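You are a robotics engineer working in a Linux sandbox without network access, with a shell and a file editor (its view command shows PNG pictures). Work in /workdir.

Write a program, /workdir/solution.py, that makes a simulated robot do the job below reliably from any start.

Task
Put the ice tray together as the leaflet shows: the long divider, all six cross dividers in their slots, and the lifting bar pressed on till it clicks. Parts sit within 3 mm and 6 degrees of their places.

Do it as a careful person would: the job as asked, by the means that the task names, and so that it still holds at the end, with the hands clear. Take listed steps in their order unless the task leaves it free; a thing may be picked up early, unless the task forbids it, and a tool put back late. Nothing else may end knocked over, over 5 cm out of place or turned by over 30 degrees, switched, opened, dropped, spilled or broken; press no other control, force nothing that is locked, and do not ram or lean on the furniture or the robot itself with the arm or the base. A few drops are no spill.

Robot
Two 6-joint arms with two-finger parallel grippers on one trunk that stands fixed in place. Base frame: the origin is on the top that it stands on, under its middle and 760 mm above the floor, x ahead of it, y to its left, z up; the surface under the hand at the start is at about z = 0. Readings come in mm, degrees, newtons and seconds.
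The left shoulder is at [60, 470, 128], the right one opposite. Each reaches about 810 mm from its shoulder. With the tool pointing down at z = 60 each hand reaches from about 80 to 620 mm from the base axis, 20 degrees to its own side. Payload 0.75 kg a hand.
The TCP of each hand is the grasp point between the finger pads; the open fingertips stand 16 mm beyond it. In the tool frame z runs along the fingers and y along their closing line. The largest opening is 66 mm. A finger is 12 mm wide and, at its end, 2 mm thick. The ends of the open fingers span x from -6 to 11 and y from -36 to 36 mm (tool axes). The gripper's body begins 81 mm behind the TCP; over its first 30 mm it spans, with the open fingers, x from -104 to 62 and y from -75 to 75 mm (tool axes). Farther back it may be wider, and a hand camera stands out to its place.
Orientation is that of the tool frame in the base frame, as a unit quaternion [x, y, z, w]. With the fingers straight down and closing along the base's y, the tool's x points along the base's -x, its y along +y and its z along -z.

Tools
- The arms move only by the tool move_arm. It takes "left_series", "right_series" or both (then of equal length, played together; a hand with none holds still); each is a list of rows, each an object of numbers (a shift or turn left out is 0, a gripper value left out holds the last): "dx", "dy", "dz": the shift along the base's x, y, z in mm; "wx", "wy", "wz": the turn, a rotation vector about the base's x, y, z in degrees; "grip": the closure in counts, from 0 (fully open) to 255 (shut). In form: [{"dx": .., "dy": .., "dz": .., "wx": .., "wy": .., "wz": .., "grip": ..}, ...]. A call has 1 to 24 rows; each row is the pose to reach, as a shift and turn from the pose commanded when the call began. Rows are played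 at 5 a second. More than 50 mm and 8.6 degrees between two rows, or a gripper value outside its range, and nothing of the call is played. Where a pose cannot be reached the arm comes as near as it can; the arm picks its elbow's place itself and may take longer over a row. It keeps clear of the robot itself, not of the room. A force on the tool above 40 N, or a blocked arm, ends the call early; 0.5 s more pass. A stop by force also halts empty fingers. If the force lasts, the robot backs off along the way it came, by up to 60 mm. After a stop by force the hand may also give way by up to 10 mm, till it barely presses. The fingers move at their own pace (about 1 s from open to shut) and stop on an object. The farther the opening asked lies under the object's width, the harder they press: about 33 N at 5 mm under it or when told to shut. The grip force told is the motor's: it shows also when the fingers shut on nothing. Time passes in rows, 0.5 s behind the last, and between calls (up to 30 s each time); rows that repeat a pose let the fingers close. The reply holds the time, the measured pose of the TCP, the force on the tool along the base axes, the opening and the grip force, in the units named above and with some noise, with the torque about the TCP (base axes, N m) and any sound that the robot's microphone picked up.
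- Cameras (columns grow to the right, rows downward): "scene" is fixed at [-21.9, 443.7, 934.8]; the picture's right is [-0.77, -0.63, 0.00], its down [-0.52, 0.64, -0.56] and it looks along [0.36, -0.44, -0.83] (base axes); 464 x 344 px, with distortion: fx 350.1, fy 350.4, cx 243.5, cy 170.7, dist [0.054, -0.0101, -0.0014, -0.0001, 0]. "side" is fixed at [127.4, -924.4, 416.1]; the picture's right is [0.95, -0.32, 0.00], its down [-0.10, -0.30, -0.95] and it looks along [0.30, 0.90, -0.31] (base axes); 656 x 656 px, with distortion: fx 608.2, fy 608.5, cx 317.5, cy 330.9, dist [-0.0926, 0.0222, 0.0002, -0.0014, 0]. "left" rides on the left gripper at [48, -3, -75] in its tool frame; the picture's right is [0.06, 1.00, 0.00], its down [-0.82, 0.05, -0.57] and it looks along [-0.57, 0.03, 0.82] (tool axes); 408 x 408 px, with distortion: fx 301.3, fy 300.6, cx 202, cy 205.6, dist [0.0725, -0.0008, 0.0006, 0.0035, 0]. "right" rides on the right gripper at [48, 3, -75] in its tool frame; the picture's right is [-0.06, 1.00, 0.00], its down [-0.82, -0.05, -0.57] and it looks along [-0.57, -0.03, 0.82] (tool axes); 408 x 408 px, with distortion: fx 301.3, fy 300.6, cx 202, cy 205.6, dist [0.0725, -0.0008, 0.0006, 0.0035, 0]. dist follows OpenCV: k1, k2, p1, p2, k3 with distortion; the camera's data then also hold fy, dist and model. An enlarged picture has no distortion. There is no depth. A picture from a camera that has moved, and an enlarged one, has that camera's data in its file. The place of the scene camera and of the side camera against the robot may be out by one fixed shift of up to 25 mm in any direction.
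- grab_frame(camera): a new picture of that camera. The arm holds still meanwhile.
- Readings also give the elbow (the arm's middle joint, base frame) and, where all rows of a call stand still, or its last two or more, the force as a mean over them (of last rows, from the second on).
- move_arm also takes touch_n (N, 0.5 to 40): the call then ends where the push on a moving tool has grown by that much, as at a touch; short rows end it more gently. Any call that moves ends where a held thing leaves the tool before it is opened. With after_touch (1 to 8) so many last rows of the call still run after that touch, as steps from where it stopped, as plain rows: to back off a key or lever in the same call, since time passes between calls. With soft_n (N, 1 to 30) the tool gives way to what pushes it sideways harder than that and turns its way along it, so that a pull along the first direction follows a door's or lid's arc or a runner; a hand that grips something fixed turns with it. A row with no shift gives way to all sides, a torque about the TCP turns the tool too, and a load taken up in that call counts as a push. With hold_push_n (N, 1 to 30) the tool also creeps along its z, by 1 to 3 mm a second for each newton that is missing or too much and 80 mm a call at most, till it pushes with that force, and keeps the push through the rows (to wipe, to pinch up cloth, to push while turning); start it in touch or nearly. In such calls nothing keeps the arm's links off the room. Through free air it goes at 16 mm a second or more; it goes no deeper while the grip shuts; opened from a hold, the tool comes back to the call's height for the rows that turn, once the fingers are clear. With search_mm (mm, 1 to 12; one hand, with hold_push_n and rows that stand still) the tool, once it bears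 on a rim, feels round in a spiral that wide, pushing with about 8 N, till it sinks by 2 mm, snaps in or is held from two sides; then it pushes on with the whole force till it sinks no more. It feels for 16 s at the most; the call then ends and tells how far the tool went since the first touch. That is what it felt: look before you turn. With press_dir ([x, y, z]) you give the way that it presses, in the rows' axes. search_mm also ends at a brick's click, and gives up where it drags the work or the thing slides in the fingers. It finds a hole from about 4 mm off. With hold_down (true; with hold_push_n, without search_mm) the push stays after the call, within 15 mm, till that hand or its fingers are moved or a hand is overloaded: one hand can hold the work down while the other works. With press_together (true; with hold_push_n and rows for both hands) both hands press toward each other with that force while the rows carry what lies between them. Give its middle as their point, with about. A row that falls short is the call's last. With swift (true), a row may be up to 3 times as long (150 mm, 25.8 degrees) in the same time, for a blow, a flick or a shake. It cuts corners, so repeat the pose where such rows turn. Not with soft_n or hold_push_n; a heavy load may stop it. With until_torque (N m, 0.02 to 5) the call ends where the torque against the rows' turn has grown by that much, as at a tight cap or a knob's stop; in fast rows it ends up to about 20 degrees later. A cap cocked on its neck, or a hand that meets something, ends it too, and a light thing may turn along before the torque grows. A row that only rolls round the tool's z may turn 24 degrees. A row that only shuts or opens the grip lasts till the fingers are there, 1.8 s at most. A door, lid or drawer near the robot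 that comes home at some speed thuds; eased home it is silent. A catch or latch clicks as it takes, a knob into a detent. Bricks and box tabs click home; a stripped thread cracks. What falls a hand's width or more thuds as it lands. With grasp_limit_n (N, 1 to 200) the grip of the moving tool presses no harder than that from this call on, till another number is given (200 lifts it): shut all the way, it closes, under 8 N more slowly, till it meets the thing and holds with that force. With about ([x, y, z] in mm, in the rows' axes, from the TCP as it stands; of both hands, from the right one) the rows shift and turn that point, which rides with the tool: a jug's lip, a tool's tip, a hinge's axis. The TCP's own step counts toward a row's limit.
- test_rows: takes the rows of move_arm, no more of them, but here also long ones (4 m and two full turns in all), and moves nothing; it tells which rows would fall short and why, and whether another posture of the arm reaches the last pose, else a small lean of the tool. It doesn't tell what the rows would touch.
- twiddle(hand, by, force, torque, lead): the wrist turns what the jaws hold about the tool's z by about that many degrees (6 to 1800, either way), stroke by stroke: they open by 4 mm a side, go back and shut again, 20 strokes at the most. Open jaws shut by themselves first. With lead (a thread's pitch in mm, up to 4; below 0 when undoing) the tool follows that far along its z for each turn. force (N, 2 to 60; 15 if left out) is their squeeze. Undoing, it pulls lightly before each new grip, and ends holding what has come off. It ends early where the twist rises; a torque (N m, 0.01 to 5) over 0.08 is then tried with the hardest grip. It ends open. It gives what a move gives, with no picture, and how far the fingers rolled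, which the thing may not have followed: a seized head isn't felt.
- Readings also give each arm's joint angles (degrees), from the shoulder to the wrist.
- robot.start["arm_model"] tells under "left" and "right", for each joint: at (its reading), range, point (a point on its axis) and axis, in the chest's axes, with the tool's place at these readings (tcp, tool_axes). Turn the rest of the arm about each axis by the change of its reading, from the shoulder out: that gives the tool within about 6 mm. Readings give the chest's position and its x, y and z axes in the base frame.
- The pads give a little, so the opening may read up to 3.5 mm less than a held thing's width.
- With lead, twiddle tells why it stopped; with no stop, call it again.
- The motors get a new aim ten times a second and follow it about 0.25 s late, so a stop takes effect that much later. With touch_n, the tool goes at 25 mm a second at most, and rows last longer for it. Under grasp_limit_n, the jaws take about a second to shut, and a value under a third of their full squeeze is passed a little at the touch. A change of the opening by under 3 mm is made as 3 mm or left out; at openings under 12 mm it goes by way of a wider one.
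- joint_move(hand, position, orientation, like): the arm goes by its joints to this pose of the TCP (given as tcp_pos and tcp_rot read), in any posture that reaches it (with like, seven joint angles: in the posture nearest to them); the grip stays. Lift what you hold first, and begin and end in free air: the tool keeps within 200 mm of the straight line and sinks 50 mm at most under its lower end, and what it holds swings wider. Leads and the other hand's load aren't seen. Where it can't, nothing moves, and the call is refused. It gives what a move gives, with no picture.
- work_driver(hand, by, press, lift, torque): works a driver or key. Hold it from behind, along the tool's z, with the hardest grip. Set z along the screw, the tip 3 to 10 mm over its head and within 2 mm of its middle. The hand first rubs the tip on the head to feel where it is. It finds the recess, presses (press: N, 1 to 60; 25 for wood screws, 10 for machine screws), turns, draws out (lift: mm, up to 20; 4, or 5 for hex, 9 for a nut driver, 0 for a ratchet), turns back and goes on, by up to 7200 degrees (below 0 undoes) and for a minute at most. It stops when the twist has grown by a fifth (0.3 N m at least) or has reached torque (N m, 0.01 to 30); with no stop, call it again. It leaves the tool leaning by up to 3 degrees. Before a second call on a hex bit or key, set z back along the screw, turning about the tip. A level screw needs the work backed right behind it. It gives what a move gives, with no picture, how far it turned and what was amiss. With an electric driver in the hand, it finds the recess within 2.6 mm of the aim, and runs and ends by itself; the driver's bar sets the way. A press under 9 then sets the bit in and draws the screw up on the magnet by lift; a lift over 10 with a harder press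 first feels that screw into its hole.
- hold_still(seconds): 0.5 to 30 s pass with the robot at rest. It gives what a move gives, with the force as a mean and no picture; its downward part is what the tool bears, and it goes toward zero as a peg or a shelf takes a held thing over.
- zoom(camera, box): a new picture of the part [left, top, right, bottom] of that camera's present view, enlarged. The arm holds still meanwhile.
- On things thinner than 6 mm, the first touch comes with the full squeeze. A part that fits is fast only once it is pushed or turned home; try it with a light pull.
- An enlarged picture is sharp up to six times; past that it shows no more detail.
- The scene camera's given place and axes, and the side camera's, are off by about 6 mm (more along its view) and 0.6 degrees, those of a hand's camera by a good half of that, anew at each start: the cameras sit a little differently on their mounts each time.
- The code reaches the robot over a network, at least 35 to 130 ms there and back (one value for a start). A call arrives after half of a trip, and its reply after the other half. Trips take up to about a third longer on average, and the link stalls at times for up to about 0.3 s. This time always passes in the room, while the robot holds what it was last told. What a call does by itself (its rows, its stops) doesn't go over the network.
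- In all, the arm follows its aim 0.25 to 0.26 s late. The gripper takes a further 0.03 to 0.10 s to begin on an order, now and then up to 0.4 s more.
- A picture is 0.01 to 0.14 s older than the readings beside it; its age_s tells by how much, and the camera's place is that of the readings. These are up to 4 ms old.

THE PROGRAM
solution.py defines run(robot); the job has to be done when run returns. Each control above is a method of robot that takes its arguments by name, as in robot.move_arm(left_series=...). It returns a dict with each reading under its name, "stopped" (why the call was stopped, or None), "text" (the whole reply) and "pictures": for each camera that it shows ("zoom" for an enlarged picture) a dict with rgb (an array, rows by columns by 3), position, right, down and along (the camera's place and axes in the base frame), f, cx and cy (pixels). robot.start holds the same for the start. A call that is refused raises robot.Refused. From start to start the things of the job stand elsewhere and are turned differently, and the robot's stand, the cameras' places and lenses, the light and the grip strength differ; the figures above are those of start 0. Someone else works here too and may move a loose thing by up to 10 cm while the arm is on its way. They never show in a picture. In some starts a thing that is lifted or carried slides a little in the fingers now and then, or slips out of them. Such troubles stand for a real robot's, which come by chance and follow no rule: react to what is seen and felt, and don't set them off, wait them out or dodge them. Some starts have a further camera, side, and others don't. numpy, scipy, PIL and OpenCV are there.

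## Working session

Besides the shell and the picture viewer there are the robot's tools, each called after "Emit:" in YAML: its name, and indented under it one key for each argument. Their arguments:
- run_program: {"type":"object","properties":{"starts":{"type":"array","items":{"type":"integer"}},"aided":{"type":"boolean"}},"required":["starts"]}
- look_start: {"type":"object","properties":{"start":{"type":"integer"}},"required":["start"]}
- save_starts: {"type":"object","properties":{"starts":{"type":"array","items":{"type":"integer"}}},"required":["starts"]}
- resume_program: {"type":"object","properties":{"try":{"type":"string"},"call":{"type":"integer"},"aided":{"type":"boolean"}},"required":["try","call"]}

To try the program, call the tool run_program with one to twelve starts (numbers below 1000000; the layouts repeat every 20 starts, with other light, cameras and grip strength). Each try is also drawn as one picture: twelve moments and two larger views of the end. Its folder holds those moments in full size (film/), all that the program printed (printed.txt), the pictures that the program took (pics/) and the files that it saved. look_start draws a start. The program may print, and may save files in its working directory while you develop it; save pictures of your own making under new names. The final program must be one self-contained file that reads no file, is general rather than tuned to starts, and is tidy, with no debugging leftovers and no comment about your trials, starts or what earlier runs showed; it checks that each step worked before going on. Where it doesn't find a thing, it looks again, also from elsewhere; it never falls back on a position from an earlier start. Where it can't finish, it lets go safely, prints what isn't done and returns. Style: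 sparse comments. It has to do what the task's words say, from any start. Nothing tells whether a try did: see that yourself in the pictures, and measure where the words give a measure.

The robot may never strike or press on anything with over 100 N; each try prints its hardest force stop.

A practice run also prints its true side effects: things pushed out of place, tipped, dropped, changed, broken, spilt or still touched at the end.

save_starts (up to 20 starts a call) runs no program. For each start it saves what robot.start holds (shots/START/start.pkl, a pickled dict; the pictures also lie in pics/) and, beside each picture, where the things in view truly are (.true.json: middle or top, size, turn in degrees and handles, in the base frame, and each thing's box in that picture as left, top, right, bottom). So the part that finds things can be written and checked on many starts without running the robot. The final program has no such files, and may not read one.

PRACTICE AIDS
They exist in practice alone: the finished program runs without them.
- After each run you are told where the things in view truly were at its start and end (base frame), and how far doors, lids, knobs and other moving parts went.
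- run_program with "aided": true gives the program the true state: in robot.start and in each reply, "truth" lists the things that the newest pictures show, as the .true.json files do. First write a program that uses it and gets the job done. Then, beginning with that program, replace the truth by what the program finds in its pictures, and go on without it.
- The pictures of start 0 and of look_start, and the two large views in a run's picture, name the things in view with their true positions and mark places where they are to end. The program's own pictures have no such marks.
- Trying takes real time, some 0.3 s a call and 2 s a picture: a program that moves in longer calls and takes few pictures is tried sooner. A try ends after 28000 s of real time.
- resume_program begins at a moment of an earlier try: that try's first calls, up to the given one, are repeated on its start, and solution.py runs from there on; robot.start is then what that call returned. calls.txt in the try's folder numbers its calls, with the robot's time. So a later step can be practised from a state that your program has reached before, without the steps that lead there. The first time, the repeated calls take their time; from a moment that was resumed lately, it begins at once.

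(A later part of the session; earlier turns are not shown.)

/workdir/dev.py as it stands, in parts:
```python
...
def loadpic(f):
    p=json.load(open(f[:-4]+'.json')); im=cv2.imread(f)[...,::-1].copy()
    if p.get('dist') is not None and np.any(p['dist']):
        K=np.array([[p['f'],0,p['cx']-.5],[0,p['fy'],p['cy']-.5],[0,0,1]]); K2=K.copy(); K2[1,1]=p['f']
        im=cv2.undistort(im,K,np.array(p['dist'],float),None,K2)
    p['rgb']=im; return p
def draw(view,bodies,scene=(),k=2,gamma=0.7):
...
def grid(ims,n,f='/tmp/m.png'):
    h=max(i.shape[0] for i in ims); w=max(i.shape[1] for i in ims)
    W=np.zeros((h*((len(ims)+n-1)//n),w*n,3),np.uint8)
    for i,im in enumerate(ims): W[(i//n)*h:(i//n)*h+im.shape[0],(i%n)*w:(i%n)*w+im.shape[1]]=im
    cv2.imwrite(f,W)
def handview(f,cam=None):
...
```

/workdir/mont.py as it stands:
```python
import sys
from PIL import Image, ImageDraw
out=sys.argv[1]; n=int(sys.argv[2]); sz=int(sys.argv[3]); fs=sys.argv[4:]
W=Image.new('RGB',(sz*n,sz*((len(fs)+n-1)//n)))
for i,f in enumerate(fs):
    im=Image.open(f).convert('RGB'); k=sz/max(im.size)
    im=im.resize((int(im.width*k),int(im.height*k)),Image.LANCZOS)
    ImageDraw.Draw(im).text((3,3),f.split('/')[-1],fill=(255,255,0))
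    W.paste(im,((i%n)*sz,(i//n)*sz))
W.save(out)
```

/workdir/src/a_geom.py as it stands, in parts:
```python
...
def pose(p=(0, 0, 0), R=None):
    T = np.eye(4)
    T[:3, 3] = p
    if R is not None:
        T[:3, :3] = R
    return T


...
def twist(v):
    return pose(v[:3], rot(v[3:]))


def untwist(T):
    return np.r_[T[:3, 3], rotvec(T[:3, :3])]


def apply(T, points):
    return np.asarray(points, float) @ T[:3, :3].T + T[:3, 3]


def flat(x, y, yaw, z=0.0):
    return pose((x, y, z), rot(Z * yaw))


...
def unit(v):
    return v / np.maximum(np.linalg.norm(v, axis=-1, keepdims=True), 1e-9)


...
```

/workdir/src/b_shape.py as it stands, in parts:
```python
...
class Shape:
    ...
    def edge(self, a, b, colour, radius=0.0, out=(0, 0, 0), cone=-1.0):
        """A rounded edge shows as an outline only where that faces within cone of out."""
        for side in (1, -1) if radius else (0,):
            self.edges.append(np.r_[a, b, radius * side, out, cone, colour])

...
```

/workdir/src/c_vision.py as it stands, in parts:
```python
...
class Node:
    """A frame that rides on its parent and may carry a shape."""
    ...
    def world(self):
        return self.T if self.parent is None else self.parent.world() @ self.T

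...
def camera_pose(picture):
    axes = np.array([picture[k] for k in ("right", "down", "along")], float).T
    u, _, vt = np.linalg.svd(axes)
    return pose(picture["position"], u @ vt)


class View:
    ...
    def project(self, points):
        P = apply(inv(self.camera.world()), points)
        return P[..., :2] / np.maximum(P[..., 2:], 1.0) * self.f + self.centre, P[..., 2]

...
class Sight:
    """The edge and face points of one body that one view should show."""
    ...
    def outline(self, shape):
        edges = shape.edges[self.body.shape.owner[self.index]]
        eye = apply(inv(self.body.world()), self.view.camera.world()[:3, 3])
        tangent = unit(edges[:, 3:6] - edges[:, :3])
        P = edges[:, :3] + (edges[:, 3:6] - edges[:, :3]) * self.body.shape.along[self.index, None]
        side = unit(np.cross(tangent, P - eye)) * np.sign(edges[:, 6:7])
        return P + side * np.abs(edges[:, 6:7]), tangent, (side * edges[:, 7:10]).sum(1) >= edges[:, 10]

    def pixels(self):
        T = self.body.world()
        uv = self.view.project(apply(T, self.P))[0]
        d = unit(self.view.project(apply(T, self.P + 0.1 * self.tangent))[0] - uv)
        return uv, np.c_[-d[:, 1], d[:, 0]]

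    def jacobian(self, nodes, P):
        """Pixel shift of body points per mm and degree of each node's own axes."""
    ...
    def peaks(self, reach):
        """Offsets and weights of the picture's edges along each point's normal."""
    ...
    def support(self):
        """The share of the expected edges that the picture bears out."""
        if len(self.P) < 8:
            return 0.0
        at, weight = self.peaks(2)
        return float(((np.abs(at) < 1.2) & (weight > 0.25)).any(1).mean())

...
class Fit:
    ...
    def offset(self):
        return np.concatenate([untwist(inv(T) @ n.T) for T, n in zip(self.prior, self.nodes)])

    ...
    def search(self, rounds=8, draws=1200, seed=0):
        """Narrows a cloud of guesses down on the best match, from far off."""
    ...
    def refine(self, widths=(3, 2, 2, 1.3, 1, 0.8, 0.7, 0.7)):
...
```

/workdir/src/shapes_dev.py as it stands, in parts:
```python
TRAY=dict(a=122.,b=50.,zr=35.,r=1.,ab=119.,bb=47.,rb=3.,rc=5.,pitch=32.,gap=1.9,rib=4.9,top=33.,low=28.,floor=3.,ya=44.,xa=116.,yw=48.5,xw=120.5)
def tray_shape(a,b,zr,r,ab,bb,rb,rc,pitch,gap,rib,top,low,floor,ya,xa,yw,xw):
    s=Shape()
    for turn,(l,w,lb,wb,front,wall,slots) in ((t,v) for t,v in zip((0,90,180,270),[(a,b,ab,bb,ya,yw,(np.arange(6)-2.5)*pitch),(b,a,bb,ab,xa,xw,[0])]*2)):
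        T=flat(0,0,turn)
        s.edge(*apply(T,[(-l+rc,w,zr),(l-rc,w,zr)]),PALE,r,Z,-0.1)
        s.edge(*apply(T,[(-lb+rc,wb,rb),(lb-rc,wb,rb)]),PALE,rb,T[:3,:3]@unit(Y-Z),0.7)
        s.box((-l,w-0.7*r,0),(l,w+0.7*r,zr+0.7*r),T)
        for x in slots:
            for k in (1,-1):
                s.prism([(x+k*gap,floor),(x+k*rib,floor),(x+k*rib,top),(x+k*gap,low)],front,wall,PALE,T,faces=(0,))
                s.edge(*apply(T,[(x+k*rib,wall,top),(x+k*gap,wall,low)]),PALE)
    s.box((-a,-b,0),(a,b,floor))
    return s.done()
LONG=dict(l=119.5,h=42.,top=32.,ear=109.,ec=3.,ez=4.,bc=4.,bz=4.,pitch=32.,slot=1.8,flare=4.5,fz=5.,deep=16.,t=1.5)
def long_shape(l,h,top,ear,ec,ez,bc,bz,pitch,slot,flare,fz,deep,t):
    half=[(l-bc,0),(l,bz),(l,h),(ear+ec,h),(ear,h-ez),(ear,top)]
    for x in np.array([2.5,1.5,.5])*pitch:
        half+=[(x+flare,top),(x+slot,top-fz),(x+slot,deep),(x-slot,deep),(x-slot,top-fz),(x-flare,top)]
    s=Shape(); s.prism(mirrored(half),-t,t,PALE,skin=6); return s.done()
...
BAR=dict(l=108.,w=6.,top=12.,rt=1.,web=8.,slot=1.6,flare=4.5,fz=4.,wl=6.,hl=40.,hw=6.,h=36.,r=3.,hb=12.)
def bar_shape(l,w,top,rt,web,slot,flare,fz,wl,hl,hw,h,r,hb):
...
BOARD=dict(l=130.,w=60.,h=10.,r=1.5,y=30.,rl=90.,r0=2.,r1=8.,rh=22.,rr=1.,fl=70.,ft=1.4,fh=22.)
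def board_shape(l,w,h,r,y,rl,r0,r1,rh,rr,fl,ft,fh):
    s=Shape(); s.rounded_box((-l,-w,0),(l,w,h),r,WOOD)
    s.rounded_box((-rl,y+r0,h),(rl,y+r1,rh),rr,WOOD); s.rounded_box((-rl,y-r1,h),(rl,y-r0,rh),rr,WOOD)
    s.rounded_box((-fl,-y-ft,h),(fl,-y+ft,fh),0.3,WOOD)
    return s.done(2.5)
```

View /tmp/m.png

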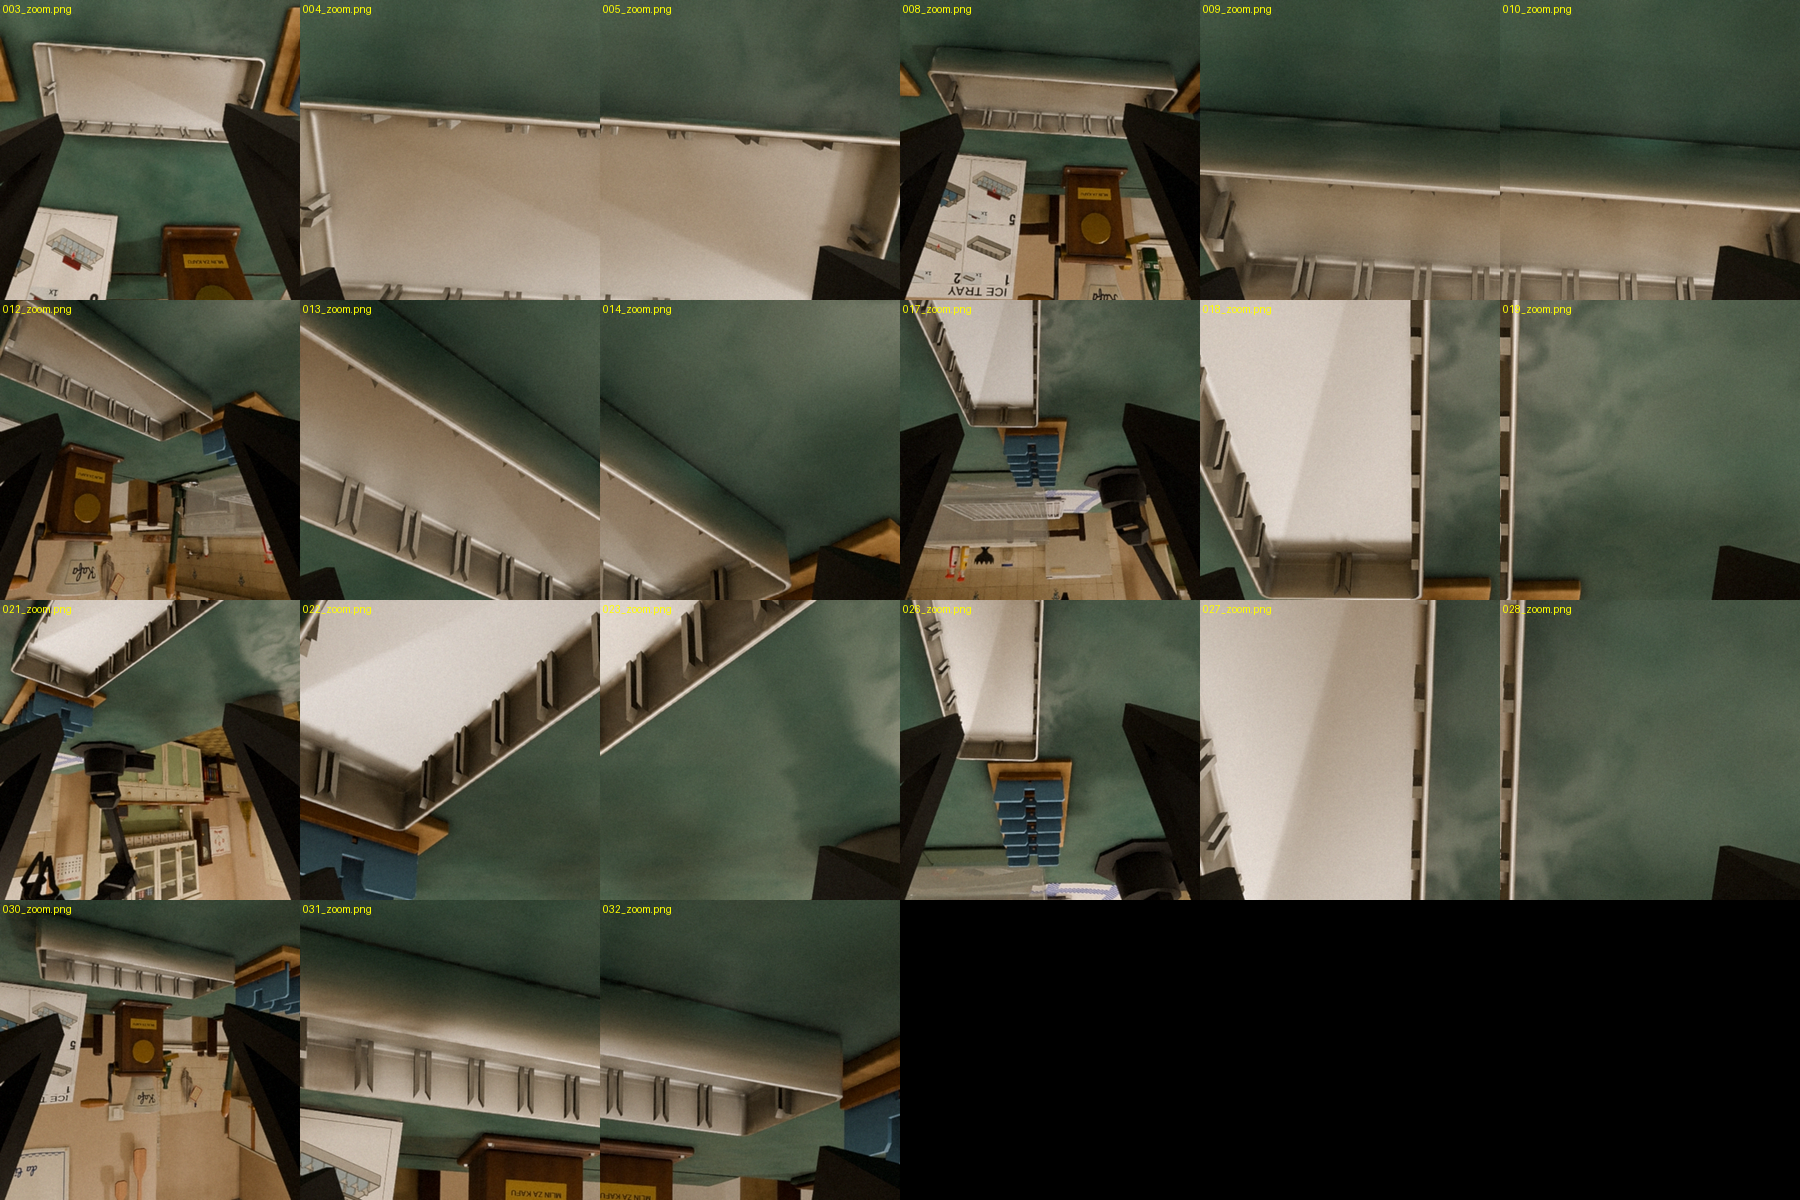

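```bash
cd /workdir; cat > fitshape.py <<'EOF'
exec(open('dev.py').read())
def groups(d,lo,hi):
    fs=sorted(glob.glob(d+'/*_zoom.png')); out=[]
    for i in range(lo,hi):
        g=fs[3*i:3*i+3]; v0=handview(g[0]); vs=[v0]
        for f in g[1:]:
            p=loadpic(f); C=camera_pose(p)
            cam=Node(inv(v0.camera.parent.world())@C,v0.camera.parent)
            vs.append(handview(f,cam))
        out.append(vs)
    return out
def joint(items,params,makers,free_params,nodes,scene,widths=(2,2,1.5,1.5,1,1,.8,.8),verbose=True):
    """items: (view, body); makers: {body: key}; params {key: (fn, dict)}; free_params [(key,name,sigma)]; nodes {node: sigma}"""
    N=list(nodes); sig=np.r_[np.concatenate([np.asarray(nodes[n],float) for n in N]),[s for _,_,s in free_params]]
    prior=[n.T.copy() for n in N]; p0=np.array([params[k][1][n] for k,n,_ in free_params])
    for width in widths:
        shapes={k:fn(**d) for k,(fn,d) in params.items()}
        alt=[params[k][0](**{**params[k][1],n:params[k][1][n]+0.02}) for k,n,_ in free_params]
        for b,k in makers.items(): b.shape=shapes[k]
        off=np.r_[np.concatenate([untwist(inv(T)@n.T) for T,n in zip(prior,N)]),np.array([params[k][1][n] for k,n,_ in free_params])-p0]
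        H=np.diag(sig**-2.); g=-off/sig**2; sup=[]
        for v,b in items:
            s=Sight(v,b,scene(v),700)
            if len(s.P)<8: continue
            wd=width*max(1,v.f/500)
            at,weight=s.peaks(int(2.5*wd+1)); weight=weight*np.exp(-.5*(at/wd)**2); tot=weight.sum(1)
            res=(weight*at).sum(1)/np.maximum(tot,1e-9); w=tot/(tot+.25)*0.2/(0.5*wd)**2
            uv,nr=s.pixels()
            J=np.zeros((len(uv),len(sig))); J[:,:6*len(N)]=(s.jacobian(N,s.P)*nr[:,:,None]).sum(1)
            for j,(k,n,_) in enumerate(free_params):
                if makers[b]==k:
                    P=s.outline(alt[j])[0]
                    J[:,6*len(N)+j]=((v.project(apply(b.world(),P))[0]-uv)*nr).sum(1)/0.02
            H+=J.T@(J*w[:,None]); g+=J.T@(w*res); sup.append(s.support())
        C=np.linalg.inv(H); st=C@g
        for k,n in enumerate(N): n.T=n.T@twist(st[6*k:6*k+6])
        for j,(k,n,_) in enumerate(free_params): params[k][1][n]+=st[6*len(N)+j]
        if verbose: print(width,'support',np.mean(sup).round(3))
    sd=np.sqrt(np.diag(C))[6*len(N):]
    print(' '.join(f'{k}.{n}={params[k][1][n]:.2f}({s:.2f})' for (k,n,_),s in zip(free_params,sd)))
    shapes={k:fn(**d) for k,(fn,d) in params.items()}
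    for b,k in makers.items(): b.shape=shapes[k]
EOF
cat > f_tray.py <<'EOF'
exec(open('fitshape.py').read())
TRAY['pitch']=33.
items=[];nodes={};makers={};G=[]
for d,T in (('runs/008_start17/pics',flat(341,-11,87)),('runs/008_start2/pics',flat(309,-7,-106))):
    tray=Node(T,None,tray_shape(**TRAY)); makers[tray]='t'
    for vs in groups(d,0,7):
        tool=vs[0].camera.parent
        F=Fit([(vs[0],tray)],{tool:[7,7,7,3,3,3]}).search(); F.refine()
        F2=Fit([(v,tray) for v in vs],{tool:[3,3,3,1,1,1]}).refine()
        sup=[Sight(v,tray,[]).support() for v in vs]
        print(F.offset(),np.round(sup,2))
        G.append((vs,tray))
        if sup[0]>.5:
            items+=[(v,tray) for v in vs]; nodes[tool]=[5,5,5,3,3,3]
fp=[('t',n,2.) for n in 'b zr ab bb pitch gap rib top low floor ya xa yw xw'.split()]+[('t','r',.3),('t','rb',1)]
joint(items,{'t':(tray_shape,TRAY)},makers,fp,nodes,lambda v:[],widths=(2,2,2,1.5,1.5,1.5,1,1,1,.8,.8,.8))
grid([draw(G[i][0][j],[G[i][1]]) for i,j in ((0,1),(2,1),(4,1),(6,2))],2)
EOF
python f_tray.py
```

```text
[ 4.18 -3.58  7.39  0.69  2.77 -3.11] [0.85 0.66 0.74]
[ 6.72 -6.99  7.63  0.56  1.3  -3.33] [0.83 0.54 0.59]
[ 2.6   2.11  4.57  1.63  2.78 -1.62] [0.77 0.59 0.57]
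[ 9.49 -2.87 10.42 -0.14  1.26 -4.42] [0.84 0.65 0.92]
[ 1.24 -3.63  8.03 -1.63  1.89 -2.68] [0.8  0.65 0.63]
[11.15 -2.35 13.96  0.82  1.01 -4.14] [0.8  0.56 0.75]
[ 7.32 -4.47  3.41  0.63  0.98 -3.81] [0.85 0.64 0.7 ]
[-11.11   1.82  10.29   1.62  -3.25  -1.49] [0.58 0.58 0.56]
[-5.7   4.86 10.92 -0.17 -2.65 -1.12] [0.74 0.55 0.56]
[-7.6  -3.54  9.95  1.01 -2.77 -1.77] [0.8  0.58 0.63]
[-6.24 -4.29  2.74  2.16  1.76  1.84] [0.79 0.74 0.6 ]
[-3.21 -0.22  5.16  0.97  3.    1.72] [0.79 0.7  0.58]
[-6.33 -7.66 -0.65  1.53  0.32  0.85] [0.75 0.48 0.5 ]
[-7.3   7.06 12.59 -0.87 -2.51 -0.93] [0.84 0.65 0.65]
2 support 0.681
2 support 0.686
2 support 0.664
1.5 support 0.645
1.5 support 0.683
1.5 support 0.702
1 support 0.725
1 support 0.77
1 support 0.81
0.8 support 0.837
0.8 support 0.86
0.8 support 0.867
t.b=49.53(0.02) t.zr=34.61(0.80) t.ab=119.00(2.00) t.bb=47.00(2.00) t.pitch=33.95(0.01) t.gap=1.70(0.01) t.rib=5.12(0.01) t.top=33.50(0.80) t.low=28.19(0.80) t.floor=4.02(0.80) t.ya=44.09(0.02) t.xa=115.12(0.04) t.yw=48.19(0.03) t.xw=120.36(0.09) t.r=1.18(0.01) t.rb=3.00(1.00)
```

View /tmp/m.png

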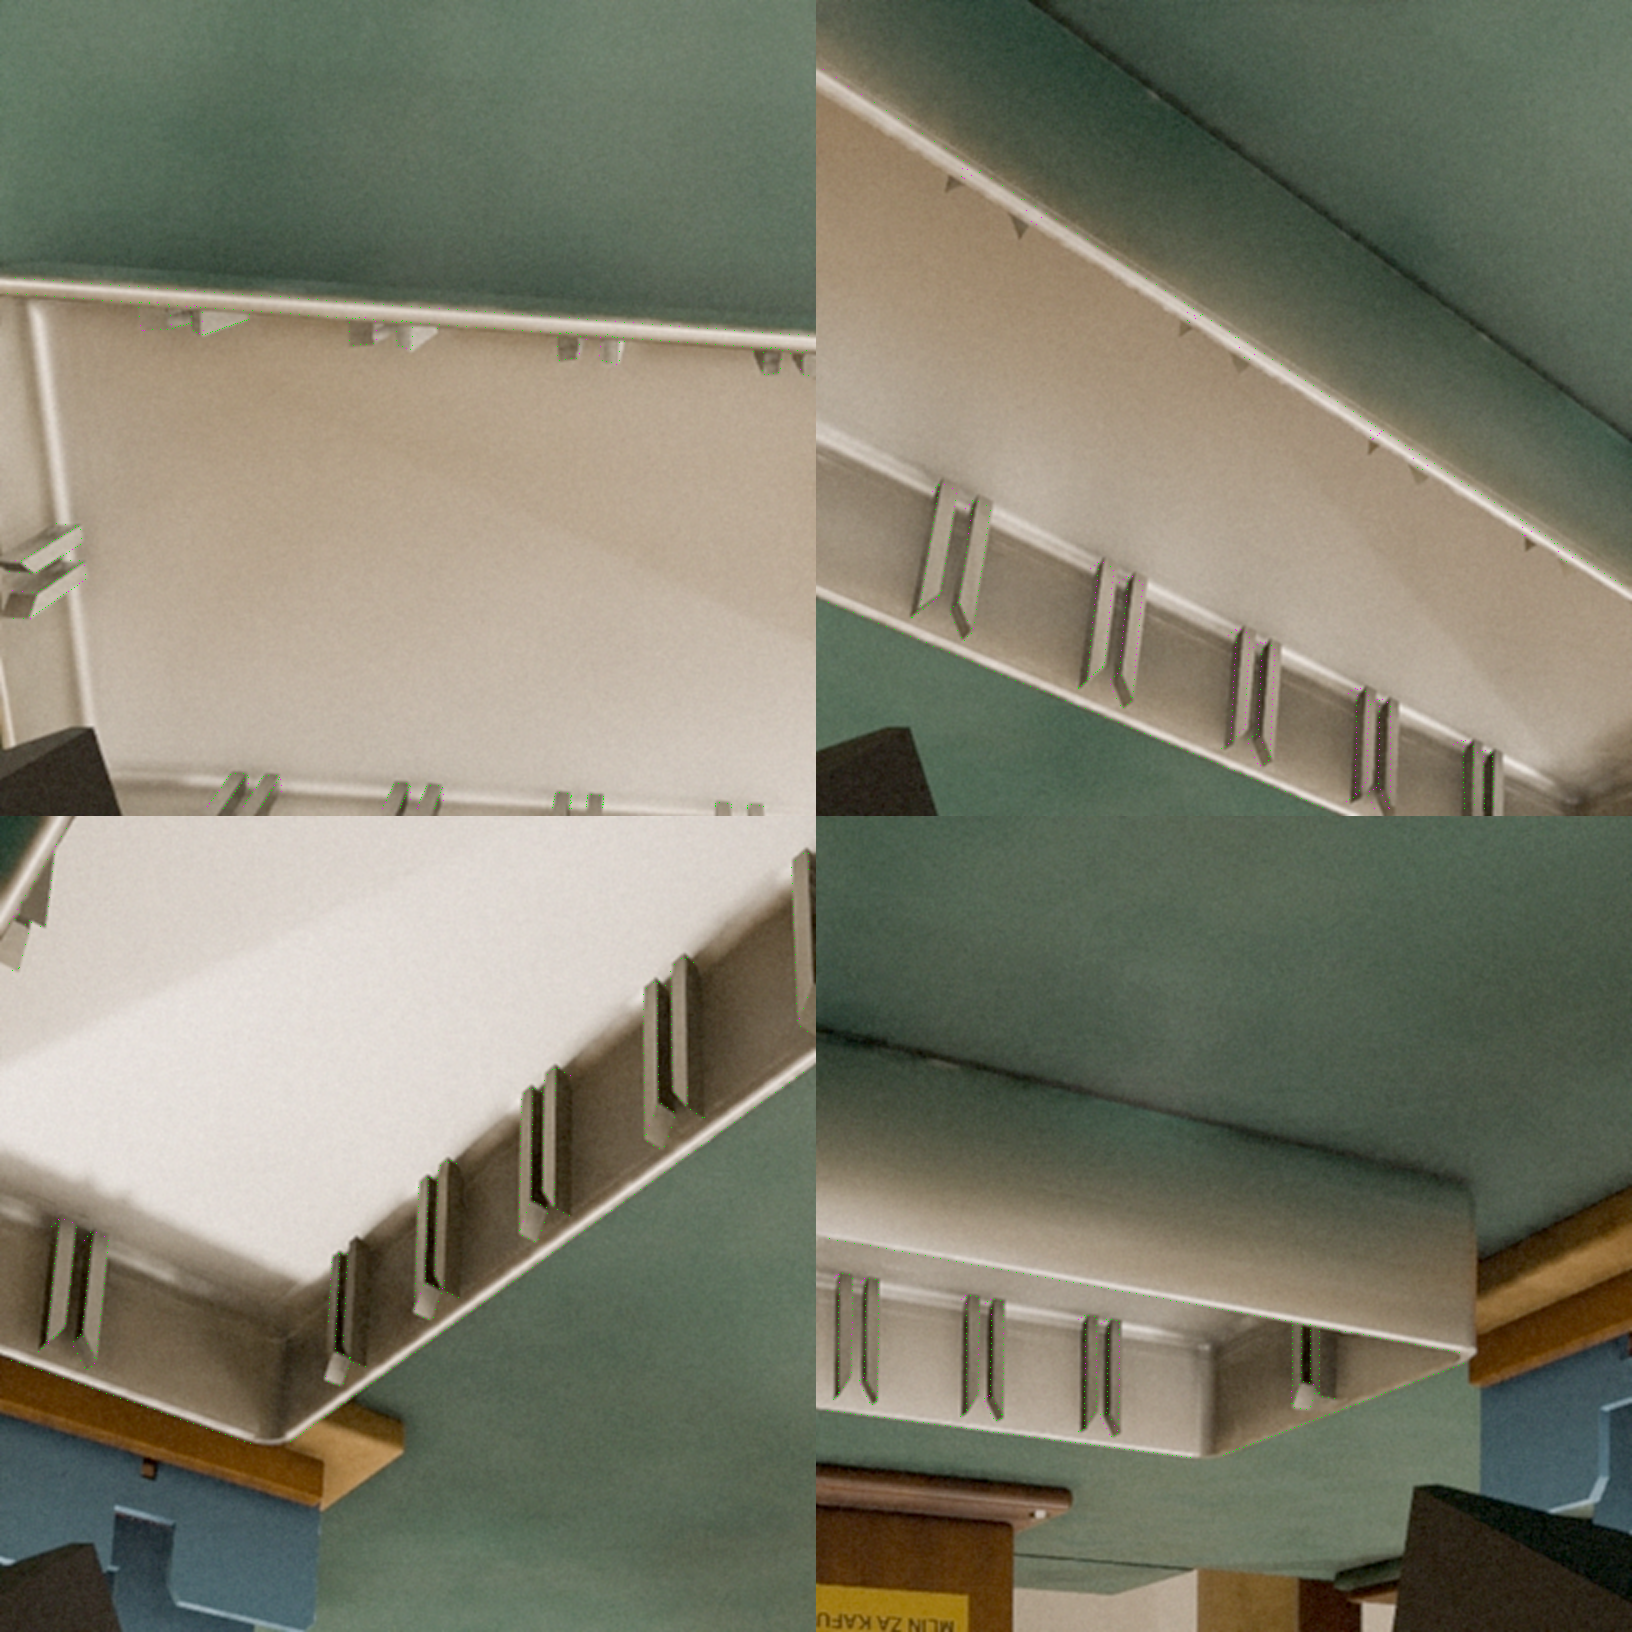

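```bash
cd /workdir; python - <<'EOF'
s=open('src/shapes_dev.py').read()
s=s.replace("TRAY=dict(a=122.,b=50.,zr=35.,r=1.,ab=119.,bb=47.,rb=3.,rc=5.,pitch=32.,gap=1.9,rib=4.9,top=33.,low=28.,floor=3.,ya=44.,xa=116.,yw=48.5,xw=120.5)","TRAY=dict(a=121.8,b=49.6,zr=34.8,r=1.2,ab=119.,bb=47.,rb=3.,rc=5.,pitch=34.,gap=1.8,rib=5.1,top=33.5,low=28.2,floor=4.,ya=44.,xa=115.3,yw=48.2,xw=120.4)")
s=s.replace("        s.edge(*apply(T,[(-lb+rc,wb,rb),(lb-rc,wb,rb)]),PALE,rb,T[:3,:3]@unit(Y-Z),0.7)\n","")
s=s.replace("pitch=32.,slot","pitch=34.,slot")
open('src/shapes_dev.py','w').write(s)
s=open('f_tray.py').read()
s=s.replace("TRAY['pitch']=33.\n","").replace("'b zr ab bb pitch","'b pitch").replace(",('t','rb',1)","")
open('f_tray.py','w').write(s)
EOF
python f_tray.py;  python mont.py /tmp/m2.png 6 300 $(ls runs/008_start17/pics/*zoom.png | tail -36)
```

```text
[ 4.21 -4.02  8.18  0.56  2.75 -3.1 ] [0.94 0.92 0.93]
[ 4.12 -6.27  6.89  0.6   2.03 -3.12] [0.94 0.92 0.92]
[ 5.96 -3.88  7.04  0.65  1.84 -2.71] [0.91 0.93 0.92]
[ 4.85 -2.48  8.76 -0.58  1.99 -2.85] [0.95 0.96 0.95]
[ 3.36 -1.67  7.98 -0.79  1.87 -3.42] [0.92 0.95 0.95]
[ 5.78 -3.32 10.02 -0.36  2.55 -2.84] [0.97 0.93 0.92]
[ 2.28 -6.33  6.35  0.4   1.86 -3.58] [0.93 0.95 0.95]
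[-12.93   0.56  12.08   1.53  -3.04  -1.36] [0.62 0.56 0.56]
[-7.92  3.88 12.68 -0.26 -2.22 -0.99] [0.93 0.91 0.9 ]
[-12.8   -2.23   8.52   1.45  -1.71  -0.8 ] [0.92 0.94 0.89]
[-2.87 -6.82  2.14  1.8   1.18  1.05] [0.91 0.9  0.95]
[ 2.1  -3.12  0.2   0.04  1.76  1.55] [0.91 0.92 0.92]
[-6.25 -7.53  0.7   2.27  0.39  0.86] [0.85 0.91 0.95]
[-9.99  3.7  15.98 -1.29 -1.97 -0.88] [0.94 0.95 0.92]
2 support 0.901
2 support 0.885
2 support 0.839
1.5 support 0.797
1.5 support 0.838
1.5 support 0.853
1 support 0.861
1 support 0.887
1 support 0.894
0.8 support 0.897
0.8 support 0.901
0.8 support 0.902
t.b=49.60(0.02) t.pitch=34.05(0.01) t.gap=1.72(0.01) t.rib=5.14(0.01) t.top=33.68(0.04) t.low=28.41(0.04) t.floor=4.15(0.05) t.ya=44.18(0.02) t.xa=115.11(0.03) t.yw=48.32(0.03) t.xw=120.05(0.08) t.r=1.20(0.01)
```

View /tmp/m2.png

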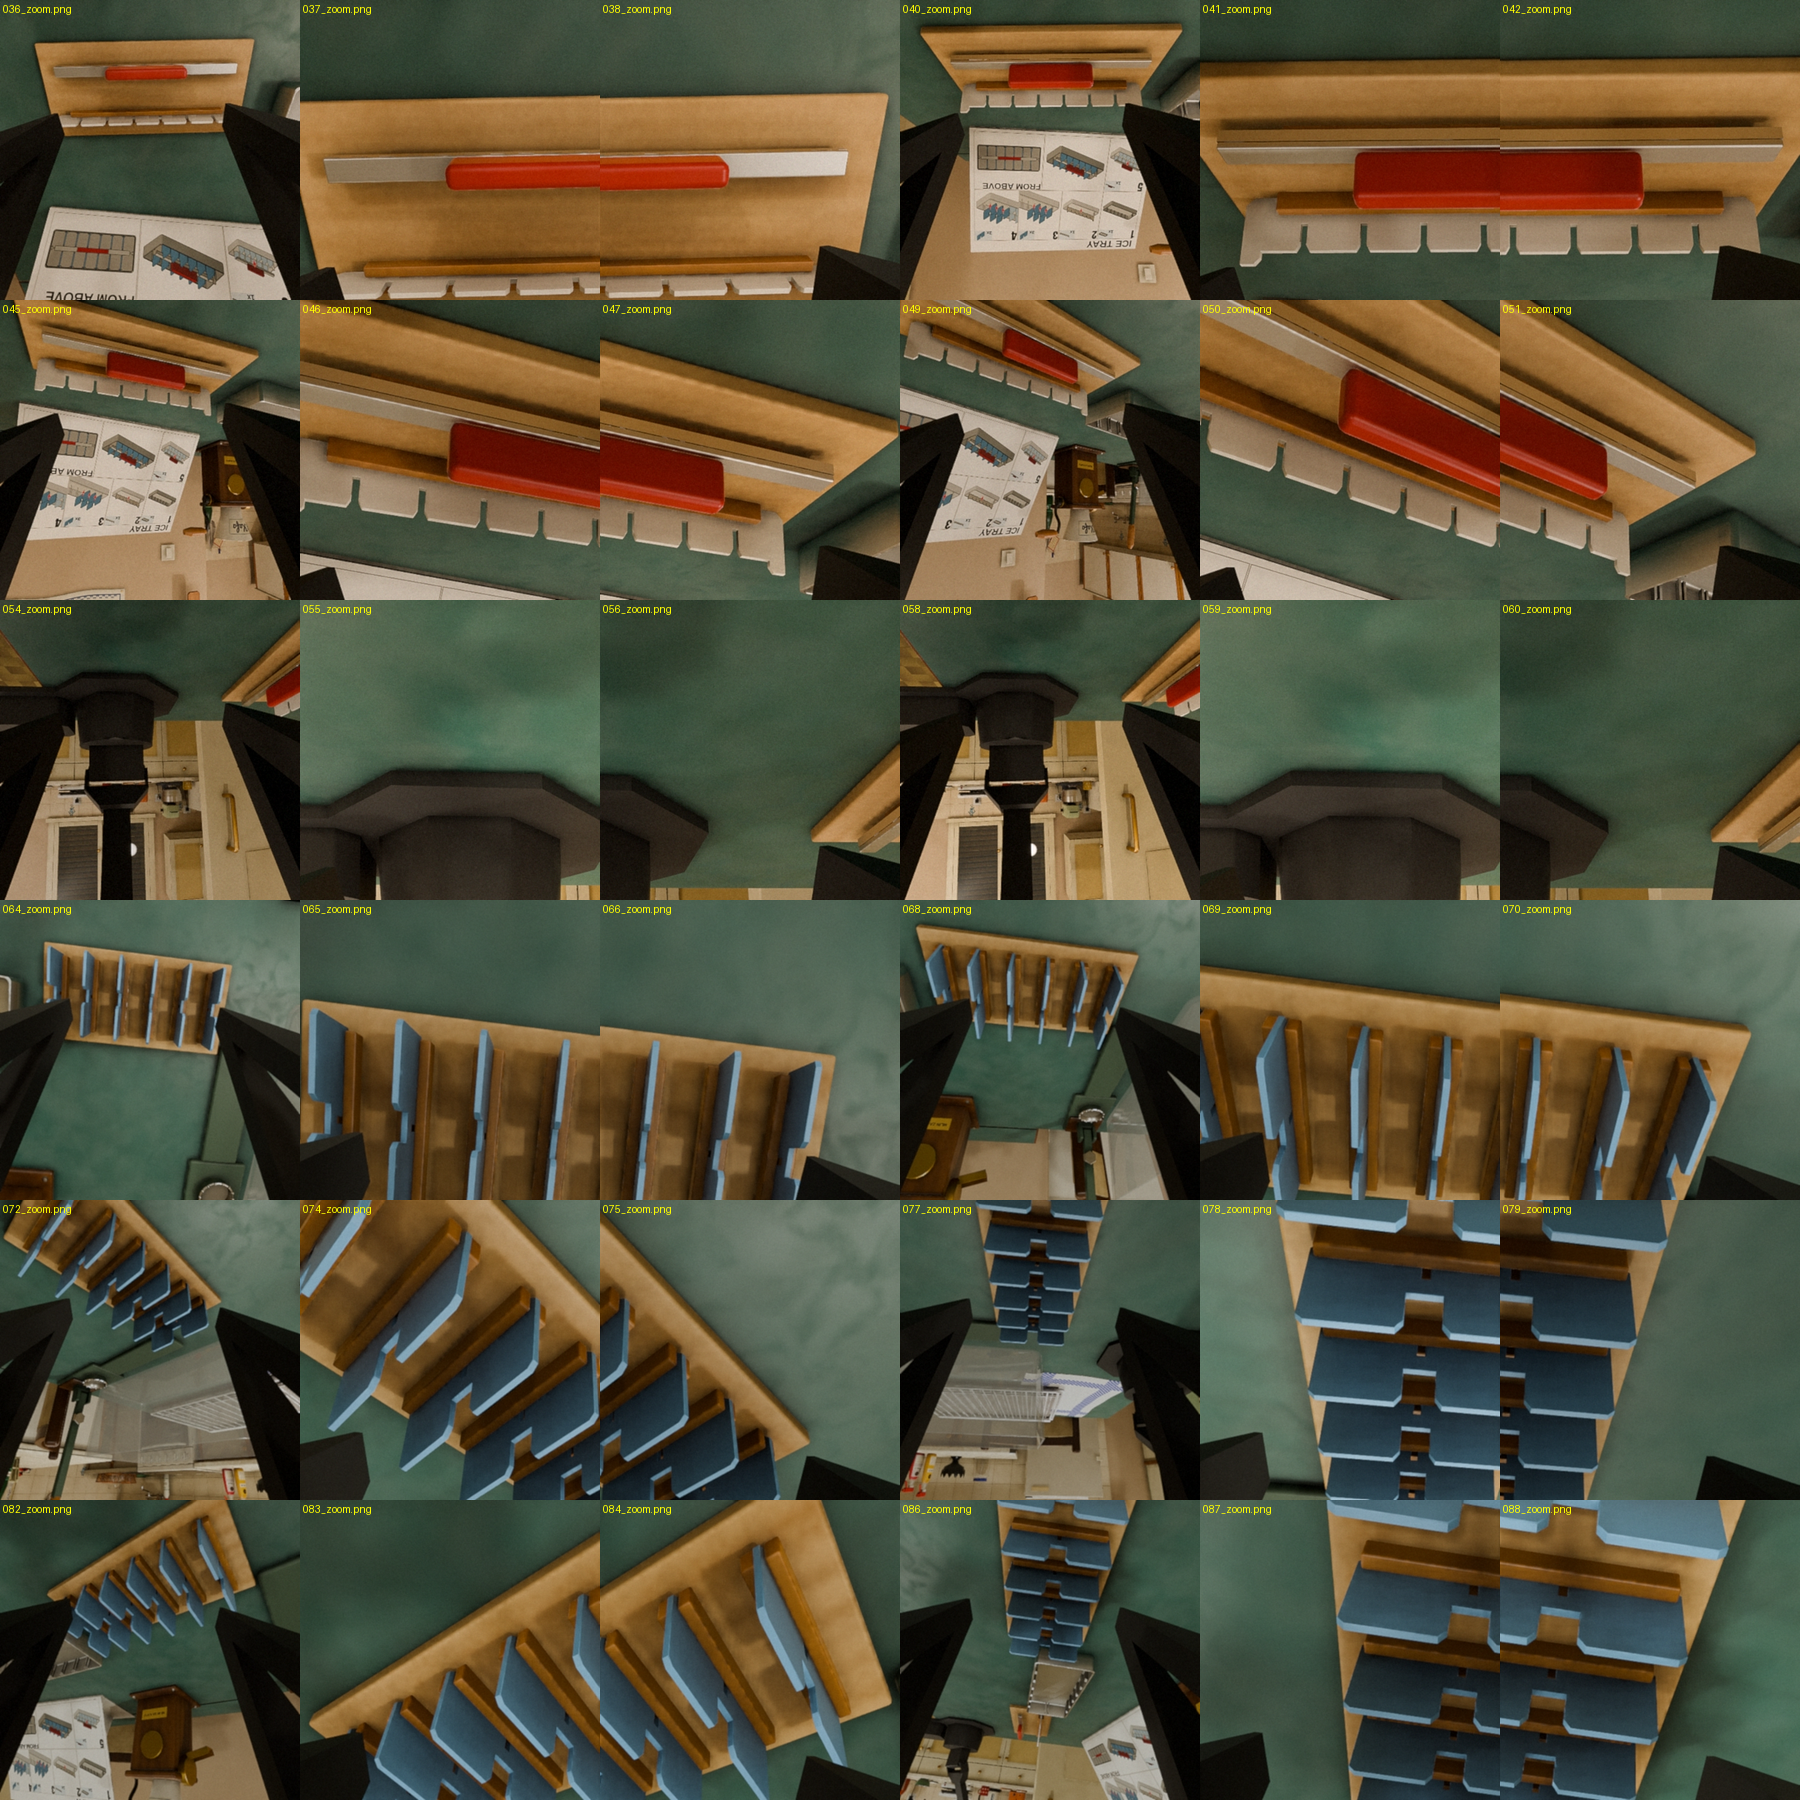

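```bash
cd /workdir; python - <<'EOF'
s=open('src/shapes_dev.py').read()
s=s.replace("gap=1.8,rib=5.1,top=33.5,low=28.2,floor=4.,ya=44.,xa=115.3,yw=48.2,xw=120.4)","gap=1.75,rib=5.1,top=33.7,low=28.4,floor=4.,ya=44.15,xa=115.1,yw=48.3,xw=120.1)")
open('src/shapes_dev.py','w').write(s)
EOF
cat > f_board.py <<'EOF'
exec(open('fitshape.py').read())
items=[];nodes={};makers={};G=[];scenes={}
for d,T,wb in (('runs/008_start17/pics',flat(299,-311,-88),1),('runs/008_start2/pics',flat(308,-310,-90),0)):
    board=Node(T,None,board_shape(**BOARD)); makers[board]='b'
    long=Node(pose((0,30,10)),board,long_shape(**LONG)); makers[long]='l'
    bodies=[board,long]; nodes[long]=[2,.5,.05,2,.05,.3]
    if wb:
        bar=Node(pose((0,-30,16)),board,bar_shape(**BAR)); makers[bar]='r'; bodies.append(bar); nodes[bar]=[2,.5,.05,2,.05,.3]
    for vs in groups(d,7,11):
        tool=vs[0].camera.parent
        F=Fit([(vs[0],b) for b in bodies],{tool:[7,7,7,3,3,3]},bodies).search(); F.refine()
        F2=Fit([(v,b) for v in vs for b in bodies],{tool:[3,3,3,1,1,1]},bodies).refine()
        sup=[Sight(vs[0],b,bodies).support() for b in bodies]
        print(F.offset(),np.round(sup,2))
        G.append((vs,bodies))
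        items+=[(v,b) for v in vs for b in bodies]; nodes[tool]=[5,5,5,3,3,3]
        for v in vs: scenes[id(v)]=bodies
fp=[('b',n,3.) for n in 'rl r0 r1 rh fl fh'.split()]+[('b','r',.5),('b','rr',.3)]
fp+=[('l',n,2.) for n in 'top ear ec ez bc bz slot flare fz deep'.split()]
fp+=[('r',n,1.5) for n in 'top web flare fz wl hl hw hb'.split()]+[('r','r',1),('r','rt',.3)]
joint(items,{'b':(board_shape,BOARD),'l':(long_shape,LONG),'r':(bar_shape,BAR)},makers,fp,nodes,lambda v:scenes[id(v)],widths=(4,4,3,3,2,2,2,1.5,1.5,1.5,1,1,1,.8,.8,.8))
for n in nodes:
    if n.shape is not None: print(untwist(n.T))
grid([draw(G[i][0][j],G[i][1],G[i][1]) for i,j in ((1,1),(2,2),(3,2),(5,1))],2)
EOF
python f_board.py
```

```text
[ 3.62 -6.86  7.09 -0.48  3.61 -3.2 ] [0.96 0.83 0.53]
[ 0.22 -7.57  4.72 -0.33  2.55 -3.82] [0.96 0.72 0.62]
[-0.62 -7.34  3.95 -0.34  2.95 -4.04] [0.94 0.83 0.7 ]
[ 4.03 -4.86  4.67  0.05  2.84 -3.86] [0.94 0.75 0.66]
[-3.71 -2.5   3.81  1.3  -1.41 -0.8 ] [0.92 0.83]
[-8.43  2.85 14.25 -0.86 -1.92 -1.13] [0.94 0.63]
[-14.39   0.24   5.62  -0.63  -2.21  -0.99] [0.85 0.76]
[-23.9   -3.53  -1.09  -1.74  -6.49  -0.26] [0.53 0.71]
4 support 0.708
4 support 0.685
3 support 0.66
3 support 0.659
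2 support 0.654
2 support 0.705
2 support 0.685
1.5 support 0.693
1.5 support 0.731
1.5 support 0.753
1 support 0.76
1 support 0.773
1 support 0.787
0.8 support 0.812
0.8 support 0.844
0.8 support 0.845
b.rl=91.00(0.15) b.r0=0.98(0.07) b.r1=8.39(0.05) b.rh=16.87(0.10) b.fl=71.96(0.19) b.fh=18.29(0.06) b.r=1.88(0.07) b.rr=1.81(0.13) l.top=33.96(0.04) l.ear=108.02(0.07) l.ec=2.50(0.14) l.ez=4.56(0.17) l.bc=4.18(0.22) l.bz=4.49(0.28) l.slot=1.73(0.01) l.flare=3.40(0.03) l.fz=4.40(0.09) l.deep=16.80(0.06) r.top=10.21(0.06) r.web=10.04(0.04) r.flare=4.50(1.50) r.fz=4.33(1.15) r.wl=5.65(0.02) r.hl=40.59(0.07) r.hw=5.42(0.07) r.hb=12.54(0.14) r.r=0.40(0.20) r.rt=0.81(0.06)
[ 0.01 30.26 10.01  1.25 -0.04 -0.06]
[ -0.31 -29.43  15.64   5.34  -0.02   0.03]
[-0.01 31.46  9.99  2.69  0.03  0.06]
```

View /tmp/m.png

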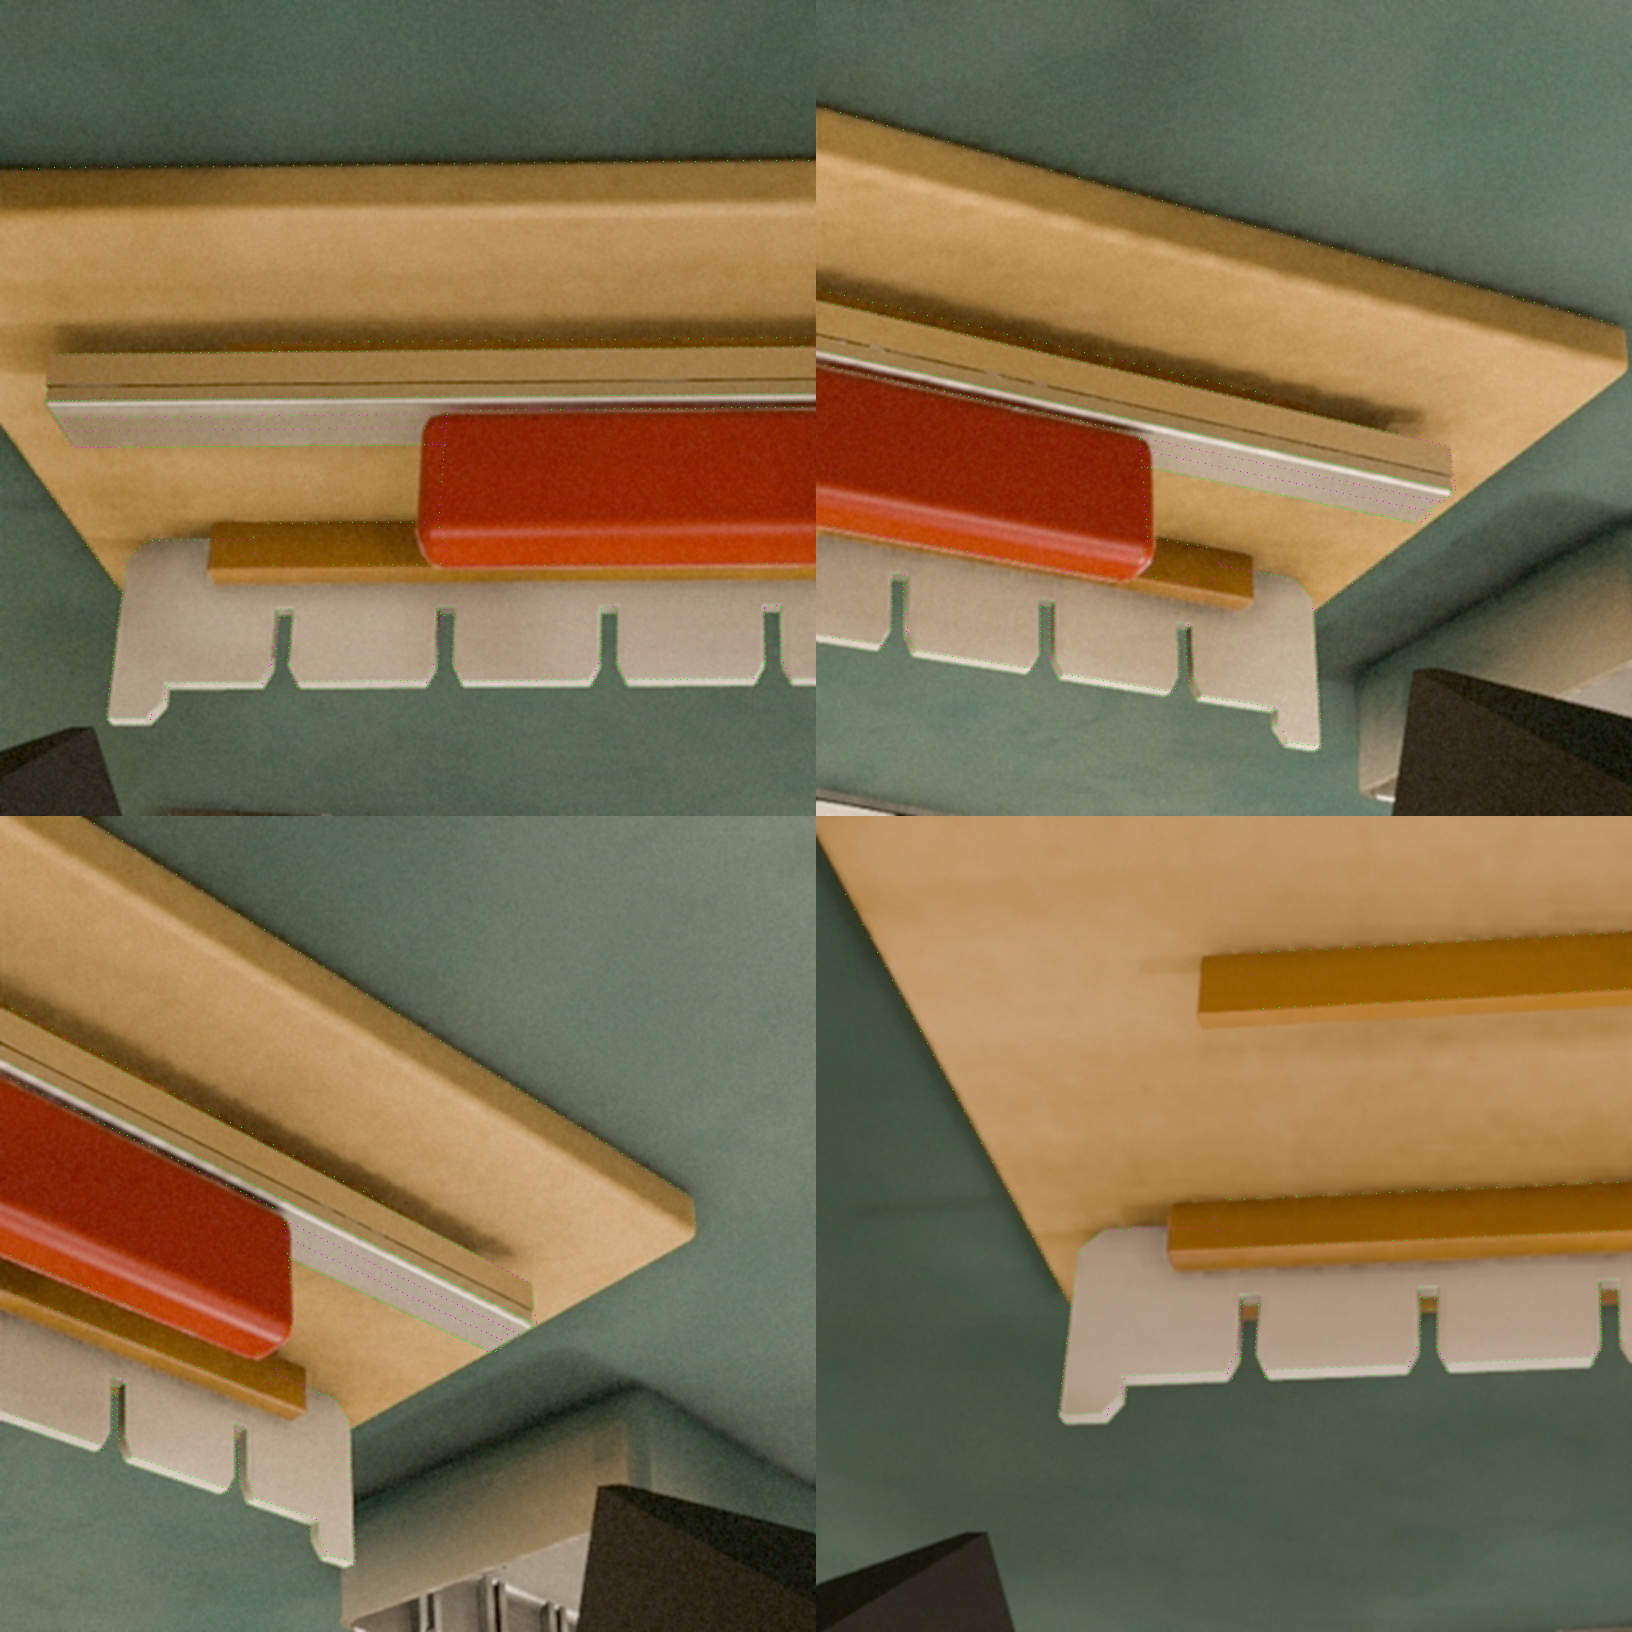

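```bash
cd /workdir; python mont.py /tmp/m.png 3 600 runs/004_start{1,3,9,10}/pics/001_zoom.png $(ls runs/008_start2/pics/*zoom.png | sed -n '23p;24p;26p;27p;33p')
```

```text
(no output)
```

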